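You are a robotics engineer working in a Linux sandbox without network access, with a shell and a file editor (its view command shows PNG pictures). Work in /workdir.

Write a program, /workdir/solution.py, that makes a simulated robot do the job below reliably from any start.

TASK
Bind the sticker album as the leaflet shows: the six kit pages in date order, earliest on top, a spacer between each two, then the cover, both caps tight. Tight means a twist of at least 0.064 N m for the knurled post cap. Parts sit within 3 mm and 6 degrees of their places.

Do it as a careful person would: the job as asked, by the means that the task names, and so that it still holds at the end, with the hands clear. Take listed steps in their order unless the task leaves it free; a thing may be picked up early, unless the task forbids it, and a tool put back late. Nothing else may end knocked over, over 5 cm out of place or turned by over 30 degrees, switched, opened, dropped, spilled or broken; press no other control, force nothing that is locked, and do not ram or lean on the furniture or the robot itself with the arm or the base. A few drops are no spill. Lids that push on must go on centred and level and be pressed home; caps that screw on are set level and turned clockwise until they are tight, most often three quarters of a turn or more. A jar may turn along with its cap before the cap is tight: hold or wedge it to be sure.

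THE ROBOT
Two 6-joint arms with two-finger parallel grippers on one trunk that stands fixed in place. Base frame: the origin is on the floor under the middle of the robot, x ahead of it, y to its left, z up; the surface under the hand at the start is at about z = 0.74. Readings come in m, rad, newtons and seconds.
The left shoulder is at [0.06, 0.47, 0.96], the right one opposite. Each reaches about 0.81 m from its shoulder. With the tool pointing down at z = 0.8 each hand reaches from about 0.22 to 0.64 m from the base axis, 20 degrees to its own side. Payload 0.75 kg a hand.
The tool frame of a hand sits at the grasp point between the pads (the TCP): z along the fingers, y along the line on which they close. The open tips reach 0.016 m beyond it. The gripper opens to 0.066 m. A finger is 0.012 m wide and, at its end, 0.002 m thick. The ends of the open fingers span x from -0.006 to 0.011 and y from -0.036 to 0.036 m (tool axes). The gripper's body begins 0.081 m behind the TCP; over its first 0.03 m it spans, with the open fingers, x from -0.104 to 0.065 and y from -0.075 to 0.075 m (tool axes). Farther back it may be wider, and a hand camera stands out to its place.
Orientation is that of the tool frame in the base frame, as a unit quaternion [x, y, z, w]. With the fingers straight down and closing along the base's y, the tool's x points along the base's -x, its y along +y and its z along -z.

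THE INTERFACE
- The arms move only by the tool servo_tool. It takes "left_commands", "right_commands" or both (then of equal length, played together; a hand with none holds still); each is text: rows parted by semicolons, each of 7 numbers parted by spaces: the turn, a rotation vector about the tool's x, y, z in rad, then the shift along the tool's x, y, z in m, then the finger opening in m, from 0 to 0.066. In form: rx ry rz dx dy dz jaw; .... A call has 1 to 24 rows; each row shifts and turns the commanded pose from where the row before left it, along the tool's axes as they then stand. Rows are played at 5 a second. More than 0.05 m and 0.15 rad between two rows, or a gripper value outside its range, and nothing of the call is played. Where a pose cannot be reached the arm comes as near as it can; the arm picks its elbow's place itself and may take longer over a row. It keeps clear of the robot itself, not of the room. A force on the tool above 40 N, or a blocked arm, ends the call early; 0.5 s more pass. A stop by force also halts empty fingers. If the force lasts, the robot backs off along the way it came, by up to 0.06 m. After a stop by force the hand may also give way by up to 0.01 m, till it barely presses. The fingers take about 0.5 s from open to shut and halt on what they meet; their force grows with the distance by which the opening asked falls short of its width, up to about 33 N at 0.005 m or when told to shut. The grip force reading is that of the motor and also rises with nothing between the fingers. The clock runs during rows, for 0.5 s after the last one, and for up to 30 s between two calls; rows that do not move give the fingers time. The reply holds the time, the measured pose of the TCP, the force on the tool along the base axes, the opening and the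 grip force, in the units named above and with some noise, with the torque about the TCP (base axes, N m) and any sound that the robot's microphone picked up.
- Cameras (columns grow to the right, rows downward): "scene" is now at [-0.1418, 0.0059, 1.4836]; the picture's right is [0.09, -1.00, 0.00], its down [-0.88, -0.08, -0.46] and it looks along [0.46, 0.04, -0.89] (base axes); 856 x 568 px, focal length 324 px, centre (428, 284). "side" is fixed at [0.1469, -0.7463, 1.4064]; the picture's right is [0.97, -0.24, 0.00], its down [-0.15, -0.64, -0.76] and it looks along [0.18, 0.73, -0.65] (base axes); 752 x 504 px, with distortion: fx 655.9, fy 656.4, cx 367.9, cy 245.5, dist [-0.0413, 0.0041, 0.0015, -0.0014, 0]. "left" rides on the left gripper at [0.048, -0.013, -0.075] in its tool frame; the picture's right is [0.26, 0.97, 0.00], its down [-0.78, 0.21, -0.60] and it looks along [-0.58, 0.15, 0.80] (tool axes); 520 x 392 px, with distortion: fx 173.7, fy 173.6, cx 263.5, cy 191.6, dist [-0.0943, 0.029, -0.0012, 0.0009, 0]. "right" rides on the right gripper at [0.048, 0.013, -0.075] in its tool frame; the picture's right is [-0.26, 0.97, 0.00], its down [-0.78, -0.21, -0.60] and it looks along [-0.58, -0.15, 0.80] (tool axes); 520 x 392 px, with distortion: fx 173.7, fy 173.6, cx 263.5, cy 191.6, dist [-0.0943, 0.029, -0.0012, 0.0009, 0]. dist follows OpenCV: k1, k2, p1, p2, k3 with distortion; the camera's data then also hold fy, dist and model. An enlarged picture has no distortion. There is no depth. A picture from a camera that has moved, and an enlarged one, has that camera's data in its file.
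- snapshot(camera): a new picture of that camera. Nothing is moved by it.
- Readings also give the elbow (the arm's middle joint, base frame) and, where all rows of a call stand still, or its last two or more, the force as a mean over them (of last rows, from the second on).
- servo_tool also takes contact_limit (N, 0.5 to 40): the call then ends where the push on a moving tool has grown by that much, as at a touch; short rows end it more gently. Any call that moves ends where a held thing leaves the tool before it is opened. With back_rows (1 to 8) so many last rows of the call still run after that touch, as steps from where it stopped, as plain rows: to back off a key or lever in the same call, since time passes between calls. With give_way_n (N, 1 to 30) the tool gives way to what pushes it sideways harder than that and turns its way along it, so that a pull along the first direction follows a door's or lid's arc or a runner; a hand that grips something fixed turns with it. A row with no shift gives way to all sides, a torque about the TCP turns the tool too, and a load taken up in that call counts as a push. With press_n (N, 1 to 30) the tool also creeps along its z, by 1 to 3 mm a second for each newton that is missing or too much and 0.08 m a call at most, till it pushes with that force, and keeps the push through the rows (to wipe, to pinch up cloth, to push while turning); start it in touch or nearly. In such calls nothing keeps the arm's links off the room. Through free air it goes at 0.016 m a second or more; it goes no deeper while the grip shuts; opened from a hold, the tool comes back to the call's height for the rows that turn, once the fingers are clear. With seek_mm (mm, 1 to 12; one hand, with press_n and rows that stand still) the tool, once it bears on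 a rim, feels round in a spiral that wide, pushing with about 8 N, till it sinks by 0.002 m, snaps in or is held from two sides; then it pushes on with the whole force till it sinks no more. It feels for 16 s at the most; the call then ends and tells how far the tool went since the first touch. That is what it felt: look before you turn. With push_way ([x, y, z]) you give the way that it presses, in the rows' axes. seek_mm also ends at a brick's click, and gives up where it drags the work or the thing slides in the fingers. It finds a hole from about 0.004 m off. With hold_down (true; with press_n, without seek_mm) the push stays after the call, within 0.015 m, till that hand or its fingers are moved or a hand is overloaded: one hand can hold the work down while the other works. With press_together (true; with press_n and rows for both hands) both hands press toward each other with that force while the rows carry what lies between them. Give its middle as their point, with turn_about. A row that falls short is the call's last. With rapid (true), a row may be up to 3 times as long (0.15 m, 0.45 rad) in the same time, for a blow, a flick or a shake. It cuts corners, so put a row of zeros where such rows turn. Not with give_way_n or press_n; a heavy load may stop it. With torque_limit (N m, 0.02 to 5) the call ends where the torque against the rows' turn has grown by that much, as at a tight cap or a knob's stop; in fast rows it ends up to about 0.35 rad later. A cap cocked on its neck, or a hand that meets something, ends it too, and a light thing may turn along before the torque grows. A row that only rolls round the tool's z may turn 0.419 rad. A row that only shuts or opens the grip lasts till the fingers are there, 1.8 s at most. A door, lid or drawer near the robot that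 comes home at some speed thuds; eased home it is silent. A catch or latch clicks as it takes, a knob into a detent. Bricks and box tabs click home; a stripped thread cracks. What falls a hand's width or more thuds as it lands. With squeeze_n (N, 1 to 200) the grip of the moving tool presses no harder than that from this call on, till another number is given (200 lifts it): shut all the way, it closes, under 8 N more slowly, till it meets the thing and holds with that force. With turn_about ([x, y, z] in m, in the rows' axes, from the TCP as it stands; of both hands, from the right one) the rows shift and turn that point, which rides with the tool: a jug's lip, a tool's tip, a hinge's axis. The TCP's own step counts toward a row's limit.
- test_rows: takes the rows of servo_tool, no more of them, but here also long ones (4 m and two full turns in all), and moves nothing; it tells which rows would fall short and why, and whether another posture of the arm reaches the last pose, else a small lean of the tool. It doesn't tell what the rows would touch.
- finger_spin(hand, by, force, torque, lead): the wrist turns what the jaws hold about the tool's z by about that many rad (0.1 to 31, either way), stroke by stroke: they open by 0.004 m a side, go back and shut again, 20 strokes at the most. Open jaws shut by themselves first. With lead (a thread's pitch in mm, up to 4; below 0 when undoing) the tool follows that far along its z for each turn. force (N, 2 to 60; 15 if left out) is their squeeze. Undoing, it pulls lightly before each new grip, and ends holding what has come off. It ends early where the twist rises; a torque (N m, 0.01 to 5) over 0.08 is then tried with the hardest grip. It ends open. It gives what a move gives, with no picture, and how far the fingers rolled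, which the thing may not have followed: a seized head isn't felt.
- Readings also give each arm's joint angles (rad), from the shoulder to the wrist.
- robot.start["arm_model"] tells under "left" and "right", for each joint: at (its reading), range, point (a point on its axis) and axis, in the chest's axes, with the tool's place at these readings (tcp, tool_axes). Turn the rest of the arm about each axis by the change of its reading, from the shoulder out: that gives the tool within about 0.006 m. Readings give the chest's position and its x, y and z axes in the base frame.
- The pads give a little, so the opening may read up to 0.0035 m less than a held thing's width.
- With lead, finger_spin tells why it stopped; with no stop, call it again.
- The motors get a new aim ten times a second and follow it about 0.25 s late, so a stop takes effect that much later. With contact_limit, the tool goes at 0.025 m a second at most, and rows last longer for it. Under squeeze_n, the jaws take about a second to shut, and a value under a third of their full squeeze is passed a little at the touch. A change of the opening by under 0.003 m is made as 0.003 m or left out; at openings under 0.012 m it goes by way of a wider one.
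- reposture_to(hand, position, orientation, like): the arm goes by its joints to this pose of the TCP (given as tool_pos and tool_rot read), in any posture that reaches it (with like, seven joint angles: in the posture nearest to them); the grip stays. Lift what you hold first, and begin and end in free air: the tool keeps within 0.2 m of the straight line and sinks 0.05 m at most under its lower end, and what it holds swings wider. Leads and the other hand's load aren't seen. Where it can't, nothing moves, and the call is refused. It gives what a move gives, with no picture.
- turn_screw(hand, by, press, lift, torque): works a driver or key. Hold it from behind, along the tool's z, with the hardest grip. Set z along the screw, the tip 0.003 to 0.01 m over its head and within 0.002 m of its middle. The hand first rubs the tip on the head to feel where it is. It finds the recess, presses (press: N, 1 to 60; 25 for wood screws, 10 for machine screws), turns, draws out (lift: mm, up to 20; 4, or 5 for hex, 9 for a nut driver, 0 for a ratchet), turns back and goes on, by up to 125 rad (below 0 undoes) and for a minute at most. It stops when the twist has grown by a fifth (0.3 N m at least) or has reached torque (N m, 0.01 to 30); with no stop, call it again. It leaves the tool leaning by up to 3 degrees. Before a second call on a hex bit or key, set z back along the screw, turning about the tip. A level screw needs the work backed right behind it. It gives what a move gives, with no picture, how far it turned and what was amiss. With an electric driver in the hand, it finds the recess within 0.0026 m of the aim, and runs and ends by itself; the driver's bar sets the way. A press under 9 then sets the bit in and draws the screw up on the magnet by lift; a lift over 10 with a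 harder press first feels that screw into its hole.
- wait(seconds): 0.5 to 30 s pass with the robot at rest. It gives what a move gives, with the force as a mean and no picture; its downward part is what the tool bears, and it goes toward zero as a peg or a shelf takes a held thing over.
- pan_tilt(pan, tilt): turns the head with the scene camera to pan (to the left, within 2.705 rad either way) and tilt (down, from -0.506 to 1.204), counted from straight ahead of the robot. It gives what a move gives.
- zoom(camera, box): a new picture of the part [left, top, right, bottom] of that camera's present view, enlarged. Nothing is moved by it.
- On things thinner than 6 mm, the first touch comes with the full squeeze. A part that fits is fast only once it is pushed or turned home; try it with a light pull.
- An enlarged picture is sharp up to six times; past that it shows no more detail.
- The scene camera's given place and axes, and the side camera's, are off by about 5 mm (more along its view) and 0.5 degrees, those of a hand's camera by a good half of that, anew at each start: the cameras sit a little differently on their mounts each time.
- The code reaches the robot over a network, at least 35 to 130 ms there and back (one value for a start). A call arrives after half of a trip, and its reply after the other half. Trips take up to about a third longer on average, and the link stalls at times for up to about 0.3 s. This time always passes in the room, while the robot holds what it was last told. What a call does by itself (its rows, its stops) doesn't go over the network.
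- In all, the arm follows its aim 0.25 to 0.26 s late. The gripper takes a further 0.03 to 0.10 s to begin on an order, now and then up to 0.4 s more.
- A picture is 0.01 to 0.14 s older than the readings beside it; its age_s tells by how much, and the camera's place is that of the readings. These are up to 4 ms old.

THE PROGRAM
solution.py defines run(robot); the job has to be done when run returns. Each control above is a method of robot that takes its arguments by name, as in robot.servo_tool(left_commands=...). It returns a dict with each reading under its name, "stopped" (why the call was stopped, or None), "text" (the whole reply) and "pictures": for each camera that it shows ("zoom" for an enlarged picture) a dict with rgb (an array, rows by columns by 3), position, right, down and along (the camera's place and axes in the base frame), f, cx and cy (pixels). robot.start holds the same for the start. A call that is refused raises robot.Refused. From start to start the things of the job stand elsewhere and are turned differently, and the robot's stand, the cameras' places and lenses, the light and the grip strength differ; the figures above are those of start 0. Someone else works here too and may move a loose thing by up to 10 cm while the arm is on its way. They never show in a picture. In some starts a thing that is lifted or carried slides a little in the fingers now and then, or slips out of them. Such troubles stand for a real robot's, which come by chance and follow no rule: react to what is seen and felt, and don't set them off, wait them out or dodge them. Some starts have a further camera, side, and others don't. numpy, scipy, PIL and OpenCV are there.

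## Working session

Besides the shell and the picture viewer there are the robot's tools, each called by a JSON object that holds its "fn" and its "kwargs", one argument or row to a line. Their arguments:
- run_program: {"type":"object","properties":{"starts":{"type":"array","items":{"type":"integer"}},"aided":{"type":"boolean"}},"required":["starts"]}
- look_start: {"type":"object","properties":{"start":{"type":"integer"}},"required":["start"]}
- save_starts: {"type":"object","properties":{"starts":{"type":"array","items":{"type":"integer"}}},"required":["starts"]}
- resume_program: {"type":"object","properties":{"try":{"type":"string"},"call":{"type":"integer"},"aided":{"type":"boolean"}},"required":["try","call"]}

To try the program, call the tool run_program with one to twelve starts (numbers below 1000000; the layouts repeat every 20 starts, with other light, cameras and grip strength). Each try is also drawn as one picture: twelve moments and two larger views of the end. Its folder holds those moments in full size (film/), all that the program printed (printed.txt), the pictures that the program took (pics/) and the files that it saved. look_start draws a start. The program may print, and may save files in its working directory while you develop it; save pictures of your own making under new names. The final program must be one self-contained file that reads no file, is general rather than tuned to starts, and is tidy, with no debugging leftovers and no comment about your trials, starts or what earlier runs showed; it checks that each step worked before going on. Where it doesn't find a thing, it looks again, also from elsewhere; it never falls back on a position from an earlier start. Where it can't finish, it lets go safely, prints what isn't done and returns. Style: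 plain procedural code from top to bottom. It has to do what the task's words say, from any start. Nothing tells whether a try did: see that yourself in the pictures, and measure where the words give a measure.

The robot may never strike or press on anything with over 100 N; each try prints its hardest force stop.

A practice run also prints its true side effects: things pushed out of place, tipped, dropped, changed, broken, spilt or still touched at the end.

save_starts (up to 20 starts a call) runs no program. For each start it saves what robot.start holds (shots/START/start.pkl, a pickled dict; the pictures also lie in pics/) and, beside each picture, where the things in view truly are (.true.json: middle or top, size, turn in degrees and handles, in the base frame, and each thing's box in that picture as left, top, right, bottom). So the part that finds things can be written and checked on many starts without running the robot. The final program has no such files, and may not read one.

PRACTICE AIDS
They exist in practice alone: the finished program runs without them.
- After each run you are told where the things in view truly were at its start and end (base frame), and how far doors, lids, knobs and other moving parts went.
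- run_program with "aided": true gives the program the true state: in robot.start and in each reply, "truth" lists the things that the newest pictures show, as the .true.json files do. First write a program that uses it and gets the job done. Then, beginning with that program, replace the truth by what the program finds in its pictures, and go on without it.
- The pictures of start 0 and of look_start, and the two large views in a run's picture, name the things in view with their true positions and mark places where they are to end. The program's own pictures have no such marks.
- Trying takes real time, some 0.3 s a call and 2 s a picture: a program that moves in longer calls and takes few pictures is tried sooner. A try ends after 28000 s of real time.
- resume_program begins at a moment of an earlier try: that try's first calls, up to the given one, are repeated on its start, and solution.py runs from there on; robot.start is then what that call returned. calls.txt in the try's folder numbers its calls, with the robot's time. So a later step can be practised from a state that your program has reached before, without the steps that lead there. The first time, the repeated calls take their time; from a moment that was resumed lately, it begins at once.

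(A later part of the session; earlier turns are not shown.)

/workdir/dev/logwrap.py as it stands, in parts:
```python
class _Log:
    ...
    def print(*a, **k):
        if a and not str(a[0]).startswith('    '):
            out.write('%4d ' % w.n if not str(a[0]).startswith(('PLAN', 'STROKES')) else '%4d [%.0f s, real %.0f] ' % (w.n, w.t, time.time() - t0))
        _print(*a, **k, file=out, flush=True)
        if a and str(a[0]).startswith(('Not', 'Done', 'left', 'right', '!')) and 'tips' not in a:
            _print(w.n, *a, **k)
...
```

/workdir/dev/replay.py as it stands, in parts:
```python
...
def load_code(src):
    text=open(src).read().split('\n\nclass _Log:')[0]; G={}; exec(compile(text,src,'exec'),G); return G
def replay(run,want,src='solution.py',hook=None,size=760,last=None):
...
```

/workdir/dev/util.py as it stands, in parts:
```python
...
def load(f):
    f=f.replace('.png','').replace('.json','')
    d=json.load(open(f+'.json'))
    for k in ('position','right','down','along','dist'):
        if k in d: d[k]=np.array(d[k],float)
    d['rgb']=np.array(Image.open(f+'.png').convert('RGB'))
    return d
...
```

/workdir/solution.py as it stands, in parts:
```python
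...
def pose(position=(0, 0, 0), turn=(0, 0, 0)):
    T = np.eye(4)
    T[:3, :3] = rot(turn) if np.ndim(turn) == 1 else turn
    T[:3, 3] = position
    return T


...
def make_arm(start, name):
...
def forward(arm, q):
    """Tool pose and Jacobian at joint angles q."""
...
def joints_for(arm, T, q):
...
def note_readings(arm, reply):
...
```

```bash
cd /workdir; for s in 8 18; do echo == $s; cat runs/017_start$s/debug.txt | sed -n '6,125p' | cut -c1-170; done
```

```text
== 8
  12 [11 s, real 32] PLAN cap 0 right cost 2.4 x 2 pitch 27 direct yaws 15 45
  15   look right True [(457, 224), (37, 25), (295, 202)] moved [-8.8  5.7  1.8 -1.   0.8  3.7] sd [0.05 0.07 0.04 0.01 0.03 0.01]
  17   look right False [(227, 79), (30, 10), (208, 121)] moved [ 0.5 -1.  -0.2 -0.1 -0.3 -0.3] sd [0.06 0.07 0.05 0.02 0.04 0.03]
  18   lying cap 0 1.00 [-0.8  0.1 -0.1  0.1 -0.1 -0. ]
  18   over [ 1.9 -2.  15.1  0.  -0.3 -0. ]
  20   look right False [(206, 80), (30, 12), (204, 116)] moved [ 0.   0.1 -0.   0.   0.1 -0. ] sd [0.06 0.07 0.04 0.02 0.04 0.03]
  21   lying cap 0 0.97 [-0.  -0.1  0.1  0.2 -0.1 -0. ]
  21   over [-1.4  0.6  9.8 -0.1  0.3  0. ]
  22   sunk [-0.3  3.3  0.8  0.6 -0.1 -0. ] extra 0.0 [0.7 1.3 0.7]
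  23   width 15.2
  25   look right False [(206, 77), (30, 9), (201, 113)] moved [ 0.1  0.2  0.1 -0.  -0.1  0. ] sd [0.06 0.07 0.04 0.02 0.04 0.03]
  26   grip 0.86 [ 0.8  0.3  0.2  0.4 -0.2 -0. ]
  26 take True
  28   look right False [(155, 111), (20, 6), (52, 8)] moved [ 2.5 -1.3  1.4  0.1 -0.3 -0.3] sd [0.13 0.13 0.14 0.04 0.11 0.01]
  29   grip 0.84 [-0.2 -0.2  0.1  0.2 -0.1 -0. ]
  31   look right False [(139, 93), (20, 5), (51, 10)] moved [-0.1  0.1  0.1  0.1 -0.1 -0. ] sd [0.1  0.14 0.13 0.05 0.1  0.02]
  32   grip 0.84 [ 0.   0.  -0.1 -0.2  0.1 -0. ]
  33   lined False [ 0.8 -2.2  0.4 -0.1  0.  -0.2]
  34   lined False [-0.4 -0.9 -2.  -0.2  0.6 -0. ]
  35   lined False [-1.4 -0.6  1.6 -0.  -0.1  0.1]
  36   lined False [-1.3  0.9 -1.2  0.2  0.  -0. ]
  37   lined False [ 0.6  0.5 -2.1 -0.1  0.3 -0. ]
  38   lined False [ 1.6  0.3 -0.7  0.  -0.  -0.1]
  39   lined False [-0.4  0.2  1.5  0.1 -0.3 -0.1]
  40   look right False [(133, 92), (20, 5), (51, 10)] moved [-0.   0.2 -0.1  0.  -0.1 -0. ] sd [0.09 0.14 0.13 0.05 0.1  0.02]
  41   grip 0.86 [ 0.1  0.2  0.1  1.2 -0.8 -0. ]
  41   lined True [-0.7  0.2  1.3  1.3 -1.  -0. ]
  43   look right False [(125, 80), (20, 4), (50, 9)] moved [-0.3  0.7 -0.3  0.2 -0.3  0. ] sd [0.09 0.17 0.13 0.05 0.11 0.02]
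  44   grip 0.86 [-0.  -0.   0.  -0.1 -0.   0. ]
  44 TAP cap 0 0 0.0045 [ 1.1  1.4 39.4  0.1 -0.5 -0.1] [ 0.5  1.5 39.2  0.2 -0.5  0.1] [-5.9 -6.1  1.7]
  46   look right False [(126, 79), (20, 5), (51, 7)] moved [ 0.   0.1 -0.2  0.2 -0.2  0. ] sd [0.09 0.19 0.14 0.06 0.12 0.02]
  47   grip 0.84 [ 0.1  0.  -0.1 -0.  -0.1  0. ]
  47 TAP cap 0 0 0.0065 [ 0.6  1.8 39.2  0.2 -0.2  0.3] [ 0.4  1.9 39.   0.3 -0.3  0.3] [-5.7 -5.3  3.4]
  49   lined False [-1.7 -0.6 -0.5 -0.1 -0.1 -0. ]
  50   lined False [-0.9 -0.4  0.6  0.2  0.1  0.1]
  51   lined False [ 0.9  1.6  0.9 -0.1  0.2 -0. ]
  52   lined False [ 0.4 -0.6 -1.7  0.  -0.1  0. ]
  53   look right False [(126, 81), (20, 5), (51, 7)] moved [ 0.2  0.8  0.   0.1 -0.1  0. ] sd [0.1  0.2  0.14 0.06 0.12 0.02]
  54   grip 0.89 [ 0.6  0.7  0.   3.1 -2.8 -0. ]
  54   lined True [ 0.9  0.2 -1.7  3.3 -2.8  0. ]
  55   lined False [-1.5 -0.7 -0.6  0.  -0.  -0.1]
  56   lined False [ 1.  -0.9 -2.5 -0.3  0.3  0.4]
  57   lined False [-1.4  0.7  0.7  0.   0.  -0.2]
  58   lined False [-1.2 -2.3 -4.2 -0.4  0.8  0. ]
  59   lined False [ 0.3 -0.8 -1.6  0.1  0.2  0.1]
  60   look right False [(136, 95), (20, 6), (54, 10)] moved [ 0.1 -0.4  0.7 -0.2  0.5 -0. ] sd [0.1  0.13 0.13 0.03 0.1  0.02]
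  61   grip 0.92 [ 1.   0.9  0.4  5.3 -5.3 -0. ]
  61   lined True [ 0.7 -0.1 -0.8  5.4 -4.9  0. ]
  63   look right False [(139, 81), (20, 2), (61, 10)] moved [-0.7  0.7  0.   0.2 -0.1 -0. ] sd [0.05 0.09 0.1  0.03 0.09 0.02]
  64   grip 0.59 [  1.    1.2   3.2  10.  -13.7   0.1]
  64 TAP cap 0 1 0.0045 [-19.9 -15.9   6.4  -2.    2.    0. ] [-19.9 -14.1   9.3   8.2 -11.7   0.1] [0.4 1.1 0.8]
  64 thread True
  66 [84 s, real 142] STROKES right pitch 36 from 80 to 0 worst 0.7
  69   look right False [(201, 14), (26, 0), (48, 2)] moved [ 0.5 -2.2 -4.   3.  -1.   0.7] sd [0.1  0.16 0.23 0.19 0.14 0.06]
  69   look right True [(221, 48), (26, 7), (55, 13)] moved [ -0.6 -10.7  -0.2  -0.1  -0.6  -0.3] sd [0.07 0.08 0.12 0.06 0.06 0.04]
  71   look right False [(167, 27), (21, 3), (52, 7)] moved [ 1.1  0.1  0.4  0.  -0.2 -0. ] sd [0.11 0.15 0.14 0.1  0.09 0.05]
  71   look right True [(167, 24), (21, 1), (52, 7)] moved [ 0.9  4.4 -0.8 -0.3  0.1  1.1] sd [0.1  0.54 0.18 0.1  0.09 0.12]
  73   look right False [(181, 34), (23, 6), (55, 7)] moved [ 1.5  0.4  0.3  0.4 -0.5 -0.1] sd [0.11 0.13 0.13 0.07 0.07 0.04]
  73   look right True [(181, 34), (23, 6), (55, 7)] moved [ 1.5  0.4  0.3  0.4 -0.5 -0.1] sd [0.11 0.13 0.13 0.07 0.07 0.05]
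  75   look right False [(204, 33), (26, 10), (64, 11)] moved [ 0.8  0.2  0.9  0.4 -0.6 -0.2] sd [0.13 0.12 0.13 0.06 0.07 0.05]
  75   look right True [(203, 36), (26, 5), (62, 8)] moved [ 0.4  3.  -0.3  0.5 -0.3 -0.7] sd [0.1  0.11 0.11 0.07 0.06 0.04]
END sim 97 real 176
== 18
  12 [10 s, real 29] PLAN cap 1 left cost 4.5 x 3 pitch 39 direct yaws 0 -30
  15   look left True [(354, 184), (37, 28), (223, 150)] moved [14.5 15.9  1.7 -0.1  1.2  1.9] sd [0.06 0.08 0.06 0.01 0.03 0.02]
  17   look left False [(142, 39), (30, 18), (167, 103)] moved [ 0.6 -0.5  0.4 -0.   0.   0.1] sd [0.07 0.08 0.04 0.02 0.06 0.04]
  18   lying cap 1 0.89 [-1.1  0.3  0.2  0.   0.   0. ]
  18   over [ 0.5 -0.2 14.3  0.3  0.2  0.3]
  19   sunk [-1.3  0.4 -2.  -0.   0.2  0.2] extra 0.0 [ 0.4 -0.1  2.1]
  20   width 15.5
  22   look left False [(109, 45), (27, 11), (148, 85)] moved [-0.1  0.1  0.  -0.1 -0.1 -0.1] sd [0.09 0.09 0.04 0.02 0.05 0.04]
  23   grip 0.97 [-0.  -0.1  0.1  0.1 -0.4  0. ]
  23 take True
  25   look left False [(60, 57), (20, 20), (29, 7)] moved [-0.2 -0.6 -1.  -0.1  0.8 -0.2] sd [0.13 0.08 0.14 0.05 0.1  0.04]
  26   grip 0.86 [-0.3  0.2  0.1  0.1 -0.4 -0. ]
  28   look left False [(58, 56), (20, 20), (30, 5)] moved [-0.3 -0.   0.3 -0.   0.1 -0. ] sd [0.12 0.06 0.12 0.05 0.1  0.04]
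  29   grip 0.81 [ 0.3 -0.2 -0.3  0.1  0.5  0. ]
  30   lined False [-1.8 -0.4 -0.8 -0.   0.1 -0. ]
  31   lined False [ 0.1 -1.   0.8  0.1 -0.1 -0.1]
  32   lined False [-0.8 -0.7  1.6  0.1  0.  -0. ]
  33   lined False [ 1.   0.2  2.7 -0.2 -0.3 -0.2]
  34   lined False [-0.4 -1.4  0.5 -0.3 -0.  -0.1]
  35   lined False [-0.4  1.1 -1.   0.2  0.1  0. ]
  36   lined False [-0.1  1.1 -0.9  0.   0.1  0.1]
  37   look left False [(58, 55), (20, 20), (28, 5)] moved [-0.2 -0.2  0.1  0.   0.1 -0. ] sd [0.11 0.06 0.11 0.05 0.09 0.05]
  38   grip 0.78 [ 0.1 -0.2  0.7 -3.1 -4.9  0. ]
  38   lined True [ 0.6  0.8 -0.2 -2.9 -4.8  0.1]
  40   look left False [(59, 54), (20, 20), (33, 6)] moved [ 0.4  0.   0.   0.   0.  -0. ] sd [0.1  0.06 0.11 0.05 0.1  0.04]
  41   grip 0.76 [-0.8  0.4  0.6  0.5  0.3  0. ]
  41 TAP cap 1 0 0.0045 [ 0.9 -1.4 39.8 -0.4 -0.4 -0.3] [ 0.7 -0.8 40.3  0.4 -0.2 -0.3] [-7.8  7.4  4.4]
  43   look left False [(57, 50), (20, 19), (35, 8)] moved [-0.3 -0.2  0.2  0.1  0.2  0. ] sd [0.1  0.06 0.11 0.05 0.09 0.04]
  44   grip 0.81 [ 1.1 -0.6 -1.1 -0.3  2.6  0. ]
  44 TAP cap 1 0 0.0065 [ 0.5 -0.2 36.6  0.2 -0.   0.1] [ 1.8 -0.6 35.4  0.2  2.6  0.2] [ 1.5 -2.2  8.4]
  44 thread True
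  46 [57 s, real 96] STROKES left pitch 44 from 0 to -75 worst 1.7
  48   look left False [(21, 21), (17, 16), (21, 7)] moved [ 0.9  0.1 -0.9  0.1  0.2  0. ] sd [0.19 0.14 0.12 0.1  0.15 0.09]
  50   look left False [(21, 21), (20, 19), (21, 9)] moved [ 0.1 -0.   0.3  0.1 -0.1  0.1] sd [0.13 0.09 0.08 0.07 0.12 0.08]
  52   swung open [ 0.7  2.7  0.4  0.2 -0.2  0.3] [ -3. -10.  19.   1. -10.  -6.] [-7.2  3.4  0.9] [ 0.02 -0.13  0.03] 29.4
  53   look left False [(128, 61), (21, 18), (47, 11)] moved [-1.1  0.8  0.3 -0.6 -0.5  0.1] sd [0.1  0.14 0.11 0.05 0.04 0.05]
  54   cap 0.84 [ 0.12  0.63 35.57 -0.89 -0.08 -0.  ]
  55   swung open [-0.5  0.8  0.8  0.1  0.1  0.1] [ 0. -3.  3.  1.  4. -1.] [-4.3  4.9  1.2] [-0.05  0.01 -0.03] 29.4
  56   look left False [(25, 25), (20, 19), (23, 8)] moved [ 0.3  0.1 -0.1  0.3  0.1 -0. ] sd [0.09 0.07 0.07 0.06 0.09 0.07]
  57   cap 0.84 [ 0.2   0.01 35.32  0.35 -0.49 -0.  ]
  58   swung open [ 0.2  0.6 -1.6  0.1 -0.2  0.2] [  1.  -4.  13.   2. -13.  -5.] [-6.7  3.5  0.9] [ 0.05 -0.09  0.06] 29.4
  59   look left False [(126, 53), (21, 17), (46, 10)] moved [-0.3  0.1  0.  -0.3 -0.1  0.1] sd [0.1  0.14 0.11 0.05 0.05 0.05]
  60   cap 0.84 [ 0.24  0.81 35.37 -0.85 -0.19 -0.  ]
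  61   swung open [ 1.   0.6 -0.2  0.2 -0.   0.2] [ -1.   6. -12.   1.   8.  -4.] [-4.9  5.9  1.7] [-0.06 -0.02 -0.07] 29.4
  62   look left False [(23, 23), (20, 18), (21, 8)] moved [-0.  -0.2 -0.3  0.2  0.2 -0.1] sd [0.1  0.07 0.08 0.06 0.09 0.07]
  63   cap 0.84 [-0.1  -0.31 35.19  0.18 -0.41  0.  ]
  63 stroke 0 squeeze 10 turns 0.00
  64   shut [ 1.6  0.1 -1.9  0.2 -0.3  0.5] [-0.9 -0.1  1.1] [0.03 0.03 0.1 ] 15.5
  65   swung shut [-0.8  0.4 -1.9  0.2 -0.1  0.2] [ 1. -8. 15. -1. -8. -1.] [-7.1  2.9  0.6] [-0.01 -0.07  0.06] 15.3
  66   truth [('knurled', [0.619, 0.056, 0.791], -15.0, 0), ('album b', [0.54, 0.037, 0.769], -90.0, 0)]
  68   swung open [-0.3  1.  -0.1  0.  -0.1  0.1] [-0. -5. 10. -5. -4.  7.] [-5.6  6.   1.5] [-0.06  0.   -0.05] 30.3
  69   look left False [(24, 24), (20, 18), (23, 9)] moved [ 0.4  0.3 -0.1 -0.1 -0.1  0.1] sd [0.09 0.07 0.07 0.06 0.09 0.07]
  70   cap 0.73 [-1.43  0.2  35.73  0.53 -2.38 -0.  ]
  71   truth [('knurled', [0.619, 0.055, 0.791], -15.0, 0), ('album b', [0.54, 0.036, 0.769], -90.0, 0)]
  71 stroke 1 squeeze 10 turns 0.21
  72   shut [ 0.4  1.  -0.2 -0.1 -0.2  0.7] [-5.   5.9  0.3] [-0.03  0.   -0.1 ] 15.3
  73   swung shut [ 0.4 -0.2 -0.7  0.   0.  -0. ] [-0.  1. -7. -4.  6.  5.] [-7.9  3.   1.8] [ 0.   -0.04  0.09] 15.3
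  74   truth [('knurled', [0.62, 0.055, 0.791], -89.0, 1), ('album b', [0.541, 0.036, 0.77], -90.0, 1)]
  76   swung open [ 0.4  1.7  1.5 -0.3 -0.2  0.4] [-1. -8. 13. -8. -4. 16.] [-5.7  5.7  1.4] [-0.03 -0.04 -0.06] 30.3
  77   look left False [(24, 24), (20, 19), (22, 8)] moved [ 0.  -0.1  0.3 -0.  -0.1  0.1] sd [0.1  0.07 0.07 0.06 0.1  0.07]
  78   cap 0.86 [ 0.41 -0.68 34.78 -0.17 -0.16  0.  ]
  79   truth [('knurled', [0.619, 0.055, 0.791], -89.0, 0), ('album b', [0.54, 0.036, 0.769], -90.0, 0)]
  79 stroke 2 squeeze 10 turns 0.42
  80   shut [-0.1  0.8  2.9  0.  -0.1  0.6] [0.4 0.5 0.5] [0.09 0.08 0.14] 15.5
  81   swung shut [ 0.7 -0.7  1.  -0.1 -0.3  0.1] [ 1. -5.  2. -1. -4.  1.] [-6.6  3.5  3.8] [ 0.03 -0.08  0.05] 15.6
  82   truth [('knurled', [0.621, 0.053, 0.793], -162.0, 3), ('album b', [0.54, 0.04, 0.773], -94.0, 3)]
  84   swung open [ 0.5 -0.4 -0.2  0.3  0.2 -0.2] [ -0.   7. -15.   7.   8. -15.] [-5.3  5.3  1.7] [-0.05 -0.01 -0.03] 29.6
  85   look left False [(24, 24), (20, 16), (23, 8)] moved [-0.  -0.   0.1 -0.  -0.  -0. ] sd [0.1  0.08 0.08 0.06 0.1  0.07]
  86   cap 0.38 [-1.38 -0.59 36.84  0.63 -1.5   0.  ]
  87   truth [('knurled', [0.62, 0.053, 0.793], -162.0, 3), ('album b', [0.539, 0.04, 0.772], -94.0, 3)]
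  87 stroke 3 squeeze 10 turns 0.62
  88   shut [-0.  -0.7 -0.1  0.2  0.   0.5] [-1.   1.2  1.3] [0.07 0.07 0.03] 15.1
  89   swung shut [ 0.8  1.2  0.4 -0.3 -0.2  0.3] [ -2. -10.  15.   7.  -9.  -6.] [-6.6  3.7  2.3] [-0.04 -0.05  0.09] 15.1
  91   swung open [-0.3 -1.1  0.2  0.1  0.   0.1] [  2.   6. -12.   3.   9.  -4.] [-5.9  5.7  1.4] [-0.08 -0.01 -0.09] 30.1
  91 stroke 4 squeeze 10 turns 0.83
  92   shut [-0.1 -1.   0.3  0.   0.   0.2] [-5.9  5.7  1.7] [ 0.01  0.   -0.01] 15.5
  93   swung shut [ 2.7  0.6  0.5 -0.3 -0.3  0.3] [-3. -0. -5.  4. -2. -1.] [-7.2  4.7  3.5] [ 0.   -0.11  0.07] 15.5
  94   truth [('knurled', [0.623, 0.053, 0.794], 49.0, 4), ('album b', [0.542, 0.058, 0.772], -106.0, 3)]
  96   swung open [ 0.8  0.2  0.2 -0.2 -0.1 -0. ] [-2. -2.  4. -2. -7.  4.] [-4.5  5.2  1.1] [-0.09 -0.05 -0.07] 30.4
  97   look left False [(23, 21), (20, 10), (21, 5)] moved [-0.5 -0.  -0.1  0.2 -0.3  0.2] sd [0.12 0.09 0.1  0.06 0.13 0.08]
  97   look left True [(23, 21), (20, 10), (21, 5)] moved [-0.6 -0.  -0.1  0.2 -0.3  0.2] sd [0.12 0.09 0.1  0.06 0.13 0.08]
  99   look left False [(21, 18), (20, 11), (21, 7)] moved [-0.5  0.   0.1  0.1 -0.4  0.1] sd [0.18 0.13 0.12 0.1  0.16 0.1 ]
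  99   look left True [(21, 18), (20, 11), (21, 7)] moved [-0.5  0.   0.1  0.1 -0.4  0.1] sd [0.18 0.13 0.12 0.1  0.16 0.1 ]
 101   look left False [(20, 16), (17, 8), (19, 8)] moved [-0.8  0.4 -0.4 -0.1 -0.1 -0.1] sd [0.26 0.16 0.15 0.1  0.18 0.1 ]
 101   look left True [(20, 16), (17, 8), (19, 7)] moved [-0.9  0.4 -0.4 -0.  -0.2 -0.1] sd [0.26 0.16 0.16 0.11 0.18 0.1 ]
END sim 138 real 222
```

```bash
cd /workdir; python3 - <<'E'
import pickle,numpy as np
st,L=pickle.load(open('runs/017_start8/log.pkl','rb'))
for n,name,kw,r in L:
    if n in (59,62,65):
        print(n,name,{k:(v if k!='right_commands' else [[round(float(x),4) for x in row.split()] for row in v.split(';')]) for k,v in kw.items()})
        print('\n'.join(l for l in r['text'].split('\n') if not l.startswith('left')))
E
cat dev/pic.py; python3 dev/pic.py 017_start8 44,54,61,64 0.7
```

```text
59 servo_tool {'right_commands': [[0.0174, -0.0268, -0.0133, -0.0125, -0.0078, -0.0237, 0.0], [0.0174, -0.0268, -0.0133, -0.0131, -0.0083, -0.0233, 0.0], [0.0, -0.0, 0.0, 0.0, 0.0, 0.0, 0.0], [-0.019, 0.0462, 0.0155, 0.0203, 0.0091, 0.0322, 0.0], [-0.008, 0.0017, 0.0043, 0.0027, 0.005, 0.0065, 0.0], [-0.0071, 0.0018, 0.0065, 0.0028, 0.0035, 0.0065, 0.0]]}
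time: 78.2
right_tool_pos: [0.5671, -0.0519, 0.8089]
right_tool_rot: [-0.343, 0.923, 0.056, 0.164]
right_contact_force: [-1.9, -2.3, 0.0]
right_torque: [-0.01, 0.02, 0.01]
right_gripper_width: 0.0152
right_grip_force: 12.8
right_joint angles: [0.691, 1.089, 0.0, 0.649, -0.003, 1.058, -0.021]
right_elbow: [0.2861, -0.283, 1.0461]
right joints allow a turn about the tool's z of: [2.967, -2.967]
chest position: [-0.0001, 0.0002, 0.9601]
chest axes: [[1.0, 0.0, 0.0], [0.0, 1.0, 0.0], [0.0, 0.0, 1.0]]
head pan, tilt: [0.0, 0.92]
62 servo_tool {'right_commands': [[0.0088, 0.0266, -0.0019, -0.0023, -0.0021, -0.0017, 0.0], [0.0059, 0.0312, 0.0032, 0.0004, -0.0001, 0.0012, 0.0], [0.0076, 0.1013, -0.0006, 0.0262, 0.0007, 0.0218, 0.0], [0.0076, 0.1013, -0.0006, 0.0238, 0.0009, 0.0244, 0.0], [-0.0073, -0.0943, 0.0056, -0.0205, -0.0011, -0.0378, 0.0], [-0.0073, -0.0943, 0.0056, -0.024, -0.0007, -0.0357, 0.0]]}
time: 80.3
right_tool_pos: [0.5493, -0.0652, 0.7747]
right_tool_rot: [-0.345, 0.934, 0.016, 0.087]
right_contact_force: [0.4, 1.1, 0.8]
right_torque: [0.06, -0.04, 0.0]
right_gripper_width: 0.0148
right_grip_force: 12.5
right_joint angles: [0.7, 1.223, 0.0, 0.463, -0.03, 1.281, -0.003]
right_elbow: [0.291, -0.2749, 1.006]
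right hand out of reach, approached as far as the arm can: row 4 (row 4: joint 2 at its end (1 is at the shoulder); short by 0.022 m and 0.07 rad)
right joints allow a turn about the tool's z of: [2.967, -2.967]
chest position: [-0.0001, 0.0002, 0.9601]
chest axes: [[1.0, 0.0, 0.0], [0.0, 1.0, 0.0], [0.0, 0.0, 1.0]]
head pan, tilt: [0.0, 0.92]
65 servo_tool {'right_commands': [[0.0, 0.0, 0.0, 0.0, 0.0, 0.0, 0.0288], [0.0, 0.0, 0.0, 0.0, 0.0, 0.0, 0.0288]]}
time: 82.2
right_tool_pos: [0.5451, -0.0642, 0.7706]
right_tool_rot: [-0.348, 0.934, 0.016, 0.082]
right_contact_force: [2.4, 2.7, 2.8]
right_mean force: [2.34, 3.46, 2.83]
right_torque: [-0.11, 0.05, 0.05]
right_gripper_width: 0.0289
right_grip_force: 0.0
right_joint angles: [0.705, 1.222, 0.0, 0.48, -0.028, 1.278, -0.003]
right_elbow: [0.29, -0.274, 1.0069]
right joints allow a turn about the tool's z of: [2.967, -2.967]
chest position: [-0.0001, 0.0002, 0.9601]
chest axes: [[1.0, 0.0, 0.0001], [0.0, 1.0, 0.0], [-0.0001, 0.0, 1.0]]
head pan, tilt: [0.0, 0.92]
"""pic.py RUN calls(comma) [scale]: the pictures taken at these calls"""
import sys; sys.path.insert(0,'/workdir/dev'); import replay,util
F=replay.Fake(sys.argv[1]); cs=[int(x) for x in sys.argv[2].split(',')]
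fs=[F.files[min(k for k in F.files if k>=c)] for c in cs]; print([f.split('/')[-1] for f in fs])
util.sheet(fs,min(len(fs),3),'tmp/a.png',float(sys.argv[3]) if len(sys.argv)>3 else 1)
['051_zoom.png', '063_zoom.png', '072_zoom.png', '075_zoom.png']
```

View /workdir/tmp/a.png

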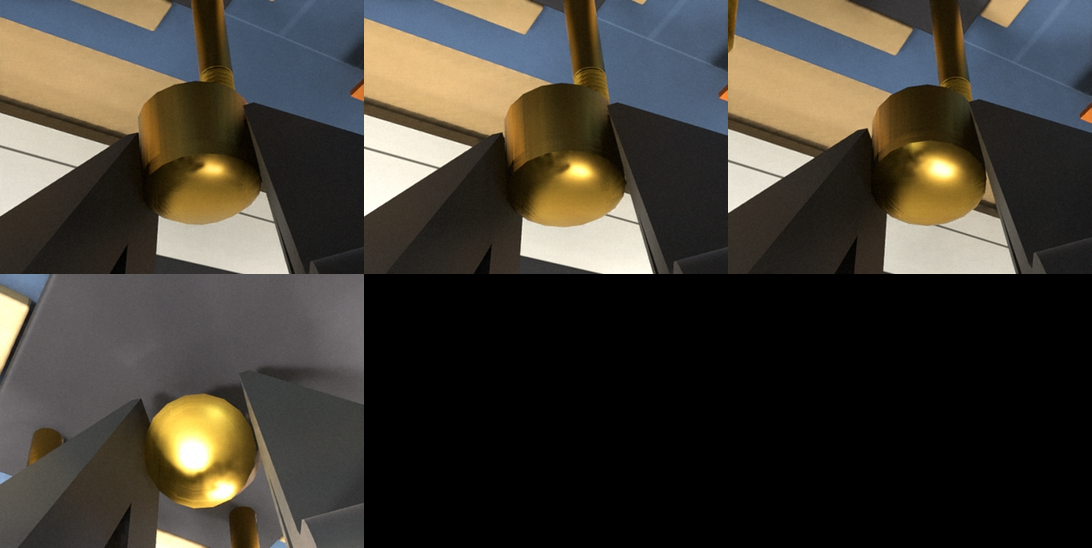

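```bash
cd /workdir; cat > dev/an14.py <<'E'
"""joint stiffness from the logs: J^T wrench against aim - q"""
import sys,pickle; sys.path.insert(0,'dev')
import replay; G=replay.load_code('solution.py'); globals().update(G)
np.set_printoptions(suppress=True,precision=3,linewidth=200)
for run in sys.argv[1:]:
    st,L=pickle.load(open(f'runs/{run}/log.pkl','rb'))
    st['pictures']={n:replay.util.load(f'runs/{run}/pics/000_{n}.png') for n in ('left','right')}
    for name in ('left','right'):
        arm=make_arm(st,name); rows=[]; synced=False
        for n,call,kw,r in L:
            if call=='reposture_to' and kw['hand']==name:
                arm['aim']=pose(kw['position'],Rotation.from_quat(kw['orientation']).as_matrix()); synced=True
            if call=='servo_tool' and name+'_commands' in kw:
                if r['stopped'] or 'reach' in r['text']: break
                for row in kw[name+'_commands'].split(';'):
                    v=np.array(row.split(),float); arm['aim']=arm['aim']@pose(v[3:6],v[:3])
                note_readings(arm,r)
                if synced:
                    qa=joints_for(arm,arm['aim'],arm['q']); J=forward(arm,arm['q'])[1]
                    rows.append(np.r_[arm['q']-qa, J.T@np.r_[arm['force'],arm['torque']], arm['q']])
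        if len(rows)<60: continue
        R=np.array(rows); out=[]
        for j in range(6):
            A=np.c_[R[:,j],np.ones(len(R))]
            c=np.linalg.lstsq(A,R[:,6+j],rcond=None)[0]; res=R[:,6+j]-A@c
            out.append('k=%.0f off=%.1f r=%.2f sd=%.1f res=%.2f'%(c[0],-c[1]/c[0]*1000,np.corrcoef(R[:,j],R[:,6+j])[0,1],R[:,j].std()*1000,res.std()))
        print(run,name,len(R)); print('   '+'\n   '.join(out))
E
python3 dev/an14.py 017_start6 017_start0 014_start3
```

```text
017_start6 right 93
   k=82 off=0.5 r=0.39 sd=2.2 res=0.43
   k=17 off=7.3 r=0.21 sd=12.2 res=0.99
   k=37 off=10.6 r=0.51 sd=15.7 res=0.99
   k=10 off=-0.5 r=0.31 sd=4.2 res=0.12
   k=-47 off=5.1 r=-0.45 sd=7.3 res=0.68
   k=1 off=11.3 r=0.13 sd=4.6 res=0.02
017_start0 right 134
   k=62 off=-6.1 r=0.38 sd=4.2 res=0.63
   k=2 off=47.7 r=0.02 sd=9.1 res=0.74
   k=11 off=-36.9 r=0.17 sd=14.3 res=0.95
   k=2 off=14.3 r=0.06 sd=5.2 res=0.14
   k=-1 off=731.8 r=-0.01 sd=8.9 res=0.64
   k=1 off=1.6 r=0.14 sd=5.6 res=0.03
014_start3 left 131
   k=11 off=2.9 r=0.15 sd=5.4 res=0.37
   k=25 off=24.9 r=0.40 sd=15.6 res=0.90
   k=57 off=-1.6 r=0.65 sd=9.6 res=0.65
   k=1 off=17.7 r=0.09 sd=8.5 res=0.11
   k=-10 off=16.6 r=-0.15 sd=7.3 res=0.46
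   k=0 off=-1.3 r=0.04 sd=9.1 res=0.03
014_start3 right 78
   k=5 off=33.5 r=0.06 sd=3.8 res=0.31
   k=27 off=16.9 r=0.57 sd=15.4 res=0.59
   k=35 off=-6.2 r=0.47 sd=9.9 res=0.65
   k=0 off=85.5 r=0.01 sd=5.1 res=0.11
   k=11 off=-23.3 r=0.16 sd=7.3 res=0.49
   k=-0 off=13.9 r=-0.04 sd=6.1 res=0.03
```

```bash
cd /workdir; for s in 6 0; do echo == $s; grep -E 'stroke |truth|  cap |stopped' runs/017_start$s/debug.txt | sed -e "s/  truth //; s/'knurled', //; s/'album b', //" | awk '/stroke /{printf "\n%s s%s q%s", $1,$3,$5; next} /  cap /{printf " cap %s z%s", $3, $0~/\[ / ? $7 : $6; next} /stopped/{printf " STOP"; next} {$1=""; if($0!=p) printf " %s",$0; p=$0}' | cut -c1-200 | head -45; done
```

```text
== 6
 cap [ z] cap 0.95 z35.22 cap 0.97 z34.91 cap 0.89 z35.14 cap 1.00 z35.09
67 s0 q10  [([0.519, -0.094, 0.793], -62.0, 1), ([0.441, -0.113, 0.771], -90.0, 1)] cap 0.95 z34.85  [([0.519, -0.095, 0.791], -62.0, 0), ([0.44, -0.114, 0.769], -90.0, 0)]
75 s1 q10  [([0.52, -0.094, 0.793], -170.0, 1), ([0.442, -0.113, 0.77], -90.0, 1)] cap 0.97 z37.23  [([0.519, -0.095, 0.793], -170.0, 1), ([0.441, -0.114, 0.77], -90.0, 1)]
83 s2 q10  [([0.52, -0.095, 0.793], 87.0, 1), ([0.441, -0.114, 0.77], -90.0, 1)] cap 0.97 z37.03
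91 s3 q10
95 s4 q10  [([0.52, -0.095, 0.793], -131.0, 1), ([0.441, -0.114, 0.771], -90.0, 1)] cap 0.97 z36.42  [([0.519, -0.095, 0.793], -131.0, 1), ([0.44, -0.114, 0.77], -90.0, 1)]
103 s5 q10
107 s6 q10 cap 0.97 z36.02
113 s7 q10
117 s8 q10  [([0.521, -0.096, 0.792], -179.0, 1), ([0.442, -0.114, 0.77], -90.0, 1)] cap 0.95 z35.62  [([0.52, -0.096, 0.792], -178.0, 1), ([0.442, -0.114, 0.77], -90.0, 1)]
125 s9 q10
129 s10 q10 cap 0.22 z32.34
135 s11 q10
139 s12 q10  [([0.518, -0.095, 0.791], 125.0, 0), ([0.437, -0.09, 0.772], -107.0, 0)] cap 0.89 z34.73
149 s13 q10
153 s14 q10 cap 0.92 z34.96
161 s15 q10
165 s16 q10 STOP  [([0.537, -0.088, 0.791], 42.0, 0), ([0.456, -0.09, 0.772], -102.0, 0)] cap 0.11 z38.45
176 s17 q10
180 s18 q10 cap 0.05 z36.68
190 s19 q10
195 s20 q10  [([0.541, -0.077, 0.791], 47.0, 0), ([0.46, -0.086, 0.772], -98.0, 0)] cap 0.05 z33.73
207 s21 q10
212 s22 q10 cap 0.08 z38.97
220 s23 q10
224 s24 q10 cap 0.08 z31.65
236 s25 q10
241 s26 q10 cap 0.05 z31.6
251 s27 q10
256 s28 q10 cap 0.11 z31.86
268 s29 q10
273 s30 q10 cap 0.05 z31.53
283 s31 q10
288 s32 q10 cap 0.05 z31.25
300 s33 q10
305 s34 q10 cap 0.05 z30.51
315 s35 q10
320 s36 q10 cap 0.05 z29.19
332 s37 q10
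337 s38 q10 cap 0.08 z32.36
347 s39 q10
352 s40 q10 cap 0.05 z30.01
364 s41 q10
369 s42 q10 cap 0.05 z30.27
379 s43 q10
== 0
 cap [ z] cap 0.84 z35.15 cap 0.84 z34.93 cap 0.86 z35.23 cap 0.86 z34.66
62 s0 q10  [([0.52, -0.044, 0.791], -60.0, 0), ([0.441, -0.063, 0.769], -90.0, 0)] cap 0.86 z34.58  [([0.519, -0.045, 0.791], -60.0, 0), ([0.44, -0.064, 0.769], -90.0, 0)]
70 s1 q10  [([0.519, -0.045, 0.791], -165.0, 0), ([0.44, -0.064, 0.769], -90.0, 0)] cap 0.84 z34.38
78 s2 q10  [([0.52, -0.045, 0.79], 91.0, 0), ([0.44, -0.064, 0.769], -90.0, 0)] cap 0.78 z33.98  [([0.519, -0.045, 0.79], 91.0, 0), ([0.44, -0.064, 0.769], -90.0, 0)]
86 s3 q10
90 s4 q10  [([0.521, -0.043, 0.793], -119.0, 0), ([0.44, -0.049, 0.772], -99.0, 0)] cap 0.35 z37.64  [([0.521, -0.044, 0.793], -119.0, 0), ([0.44, -0.05, 0.772], -99.0, 0)]
98 s5 q10
102 s6 q10 cap 0.86 z35.91
108 s7 q10
112 s8 q10  [([0.52, -0.045, 0.792], -177.0, 0), ([0.439, -0.04, 0.772], -107.0, 0)] cap 0.84 z35.15  [([0.519, -0.045, 0.792], -178.0, 0), ([0.438, -0.041, 0.772], -107.0, 0)]
120 s9 q10
124 s10 q14 cap 0.84 z34.93
130 s11 q20
134 s12 q28  [([0.52, -0.046, 0.791], 123.0, 0), ([0.438, -0.041, 0.772], -107.0, 0)] cap 0.86 z34.57  [([0.52, -0.045, 0.791], 123.0, 0), ([0.439, -0.04, 0.772], -107.0, 0)]
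142 s13 q10
146 s14 q10 cap 0.30 z39.43
152 s15 q10
156 s16 q10  [([0.51, -0.046, 0.791], 37.0, 0), ([0.429, -0.039, 0.772], -108.0, 0)] cap 0.22 z34.06  [([0.512, -0.049, 0.791], 36.0, 0), ([0.431, -0.041, 0.772], -109.0, 0)]
164 s17 q10
168 s18 q10 cap 0.24 z36.85
174 s19 q10
178 s20 q10  [([0.513, -0.047, 0.789], 35.0, 5), ([0.432, -0.04, 0.771], -110.0, 5)] cap 0.19 z36.62  [([0.513, -0.049, 0.789], 35.0, 3), ([0.432, -0.041, 0.771], -110.0, 3)]
186 s21 q10
190 s22 q10 cap 0.22 z34.22
196 s23 q10
200 s24 q10  [([0.512, -0.047, 0.791], 36.0, 0), ([0.432, -0.04, 0.772], -109.0, 0)] cap 0.22 z31.38  [([0.512, -0.047, 0.791], 36.0, 0), ([0.431, -0.04, 0.772], -109.0, 0)]
208 s25 q10
212 s26 q10 cap 0.24 z34.88
218 s27 q10 STOP
223 s28 q10  [([0.506, -0.061, 0.789], 25.0, 4), ([0.426, -0.045, 0.771], -116.0, 4)] cap 0.38 z27.1  [([0.505, -0.062, 0.789], 25.0, 4), ([0.425, -0.047, 0.771], -115.0, 4)]
231 s29 q10
235 s30 q10 cap 0.27 z35.11
241 s31 q10
245 s32 q10  [([0.501, -0.074, 0.789], 20.0, 6), ([0.423, -0.052, 0.772], -120.0, 6)] cap 0.24 z32.38  [([0.501, -0.075, 0.789], 20.0, 6), ([0.423, -0.052, 0.772], -121.0, 6)]
253 s33 q10
257 s34 q10 cap 0.24 z33.96
263 s35 q10
267 s36 q10  [([0.499, -0.08, 0.791], 19.0, 0), ([0.421, -0.055, 0.772], -121.0, 0)] cap 0.22 z25.09
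275 s37 q10
279 s38 q10 cap 0.24 z33.38
285 s39 q10
289 s40 q10  [([0.499, -0.08, 0.791], 19.0, 0), ([0.422, -0.055, 0.772], -121.0, 0)] cap 0.19 z24.4
297 s41 q10
301 s42 q10 cap 0.24 z32.13
307 s43 q10
```

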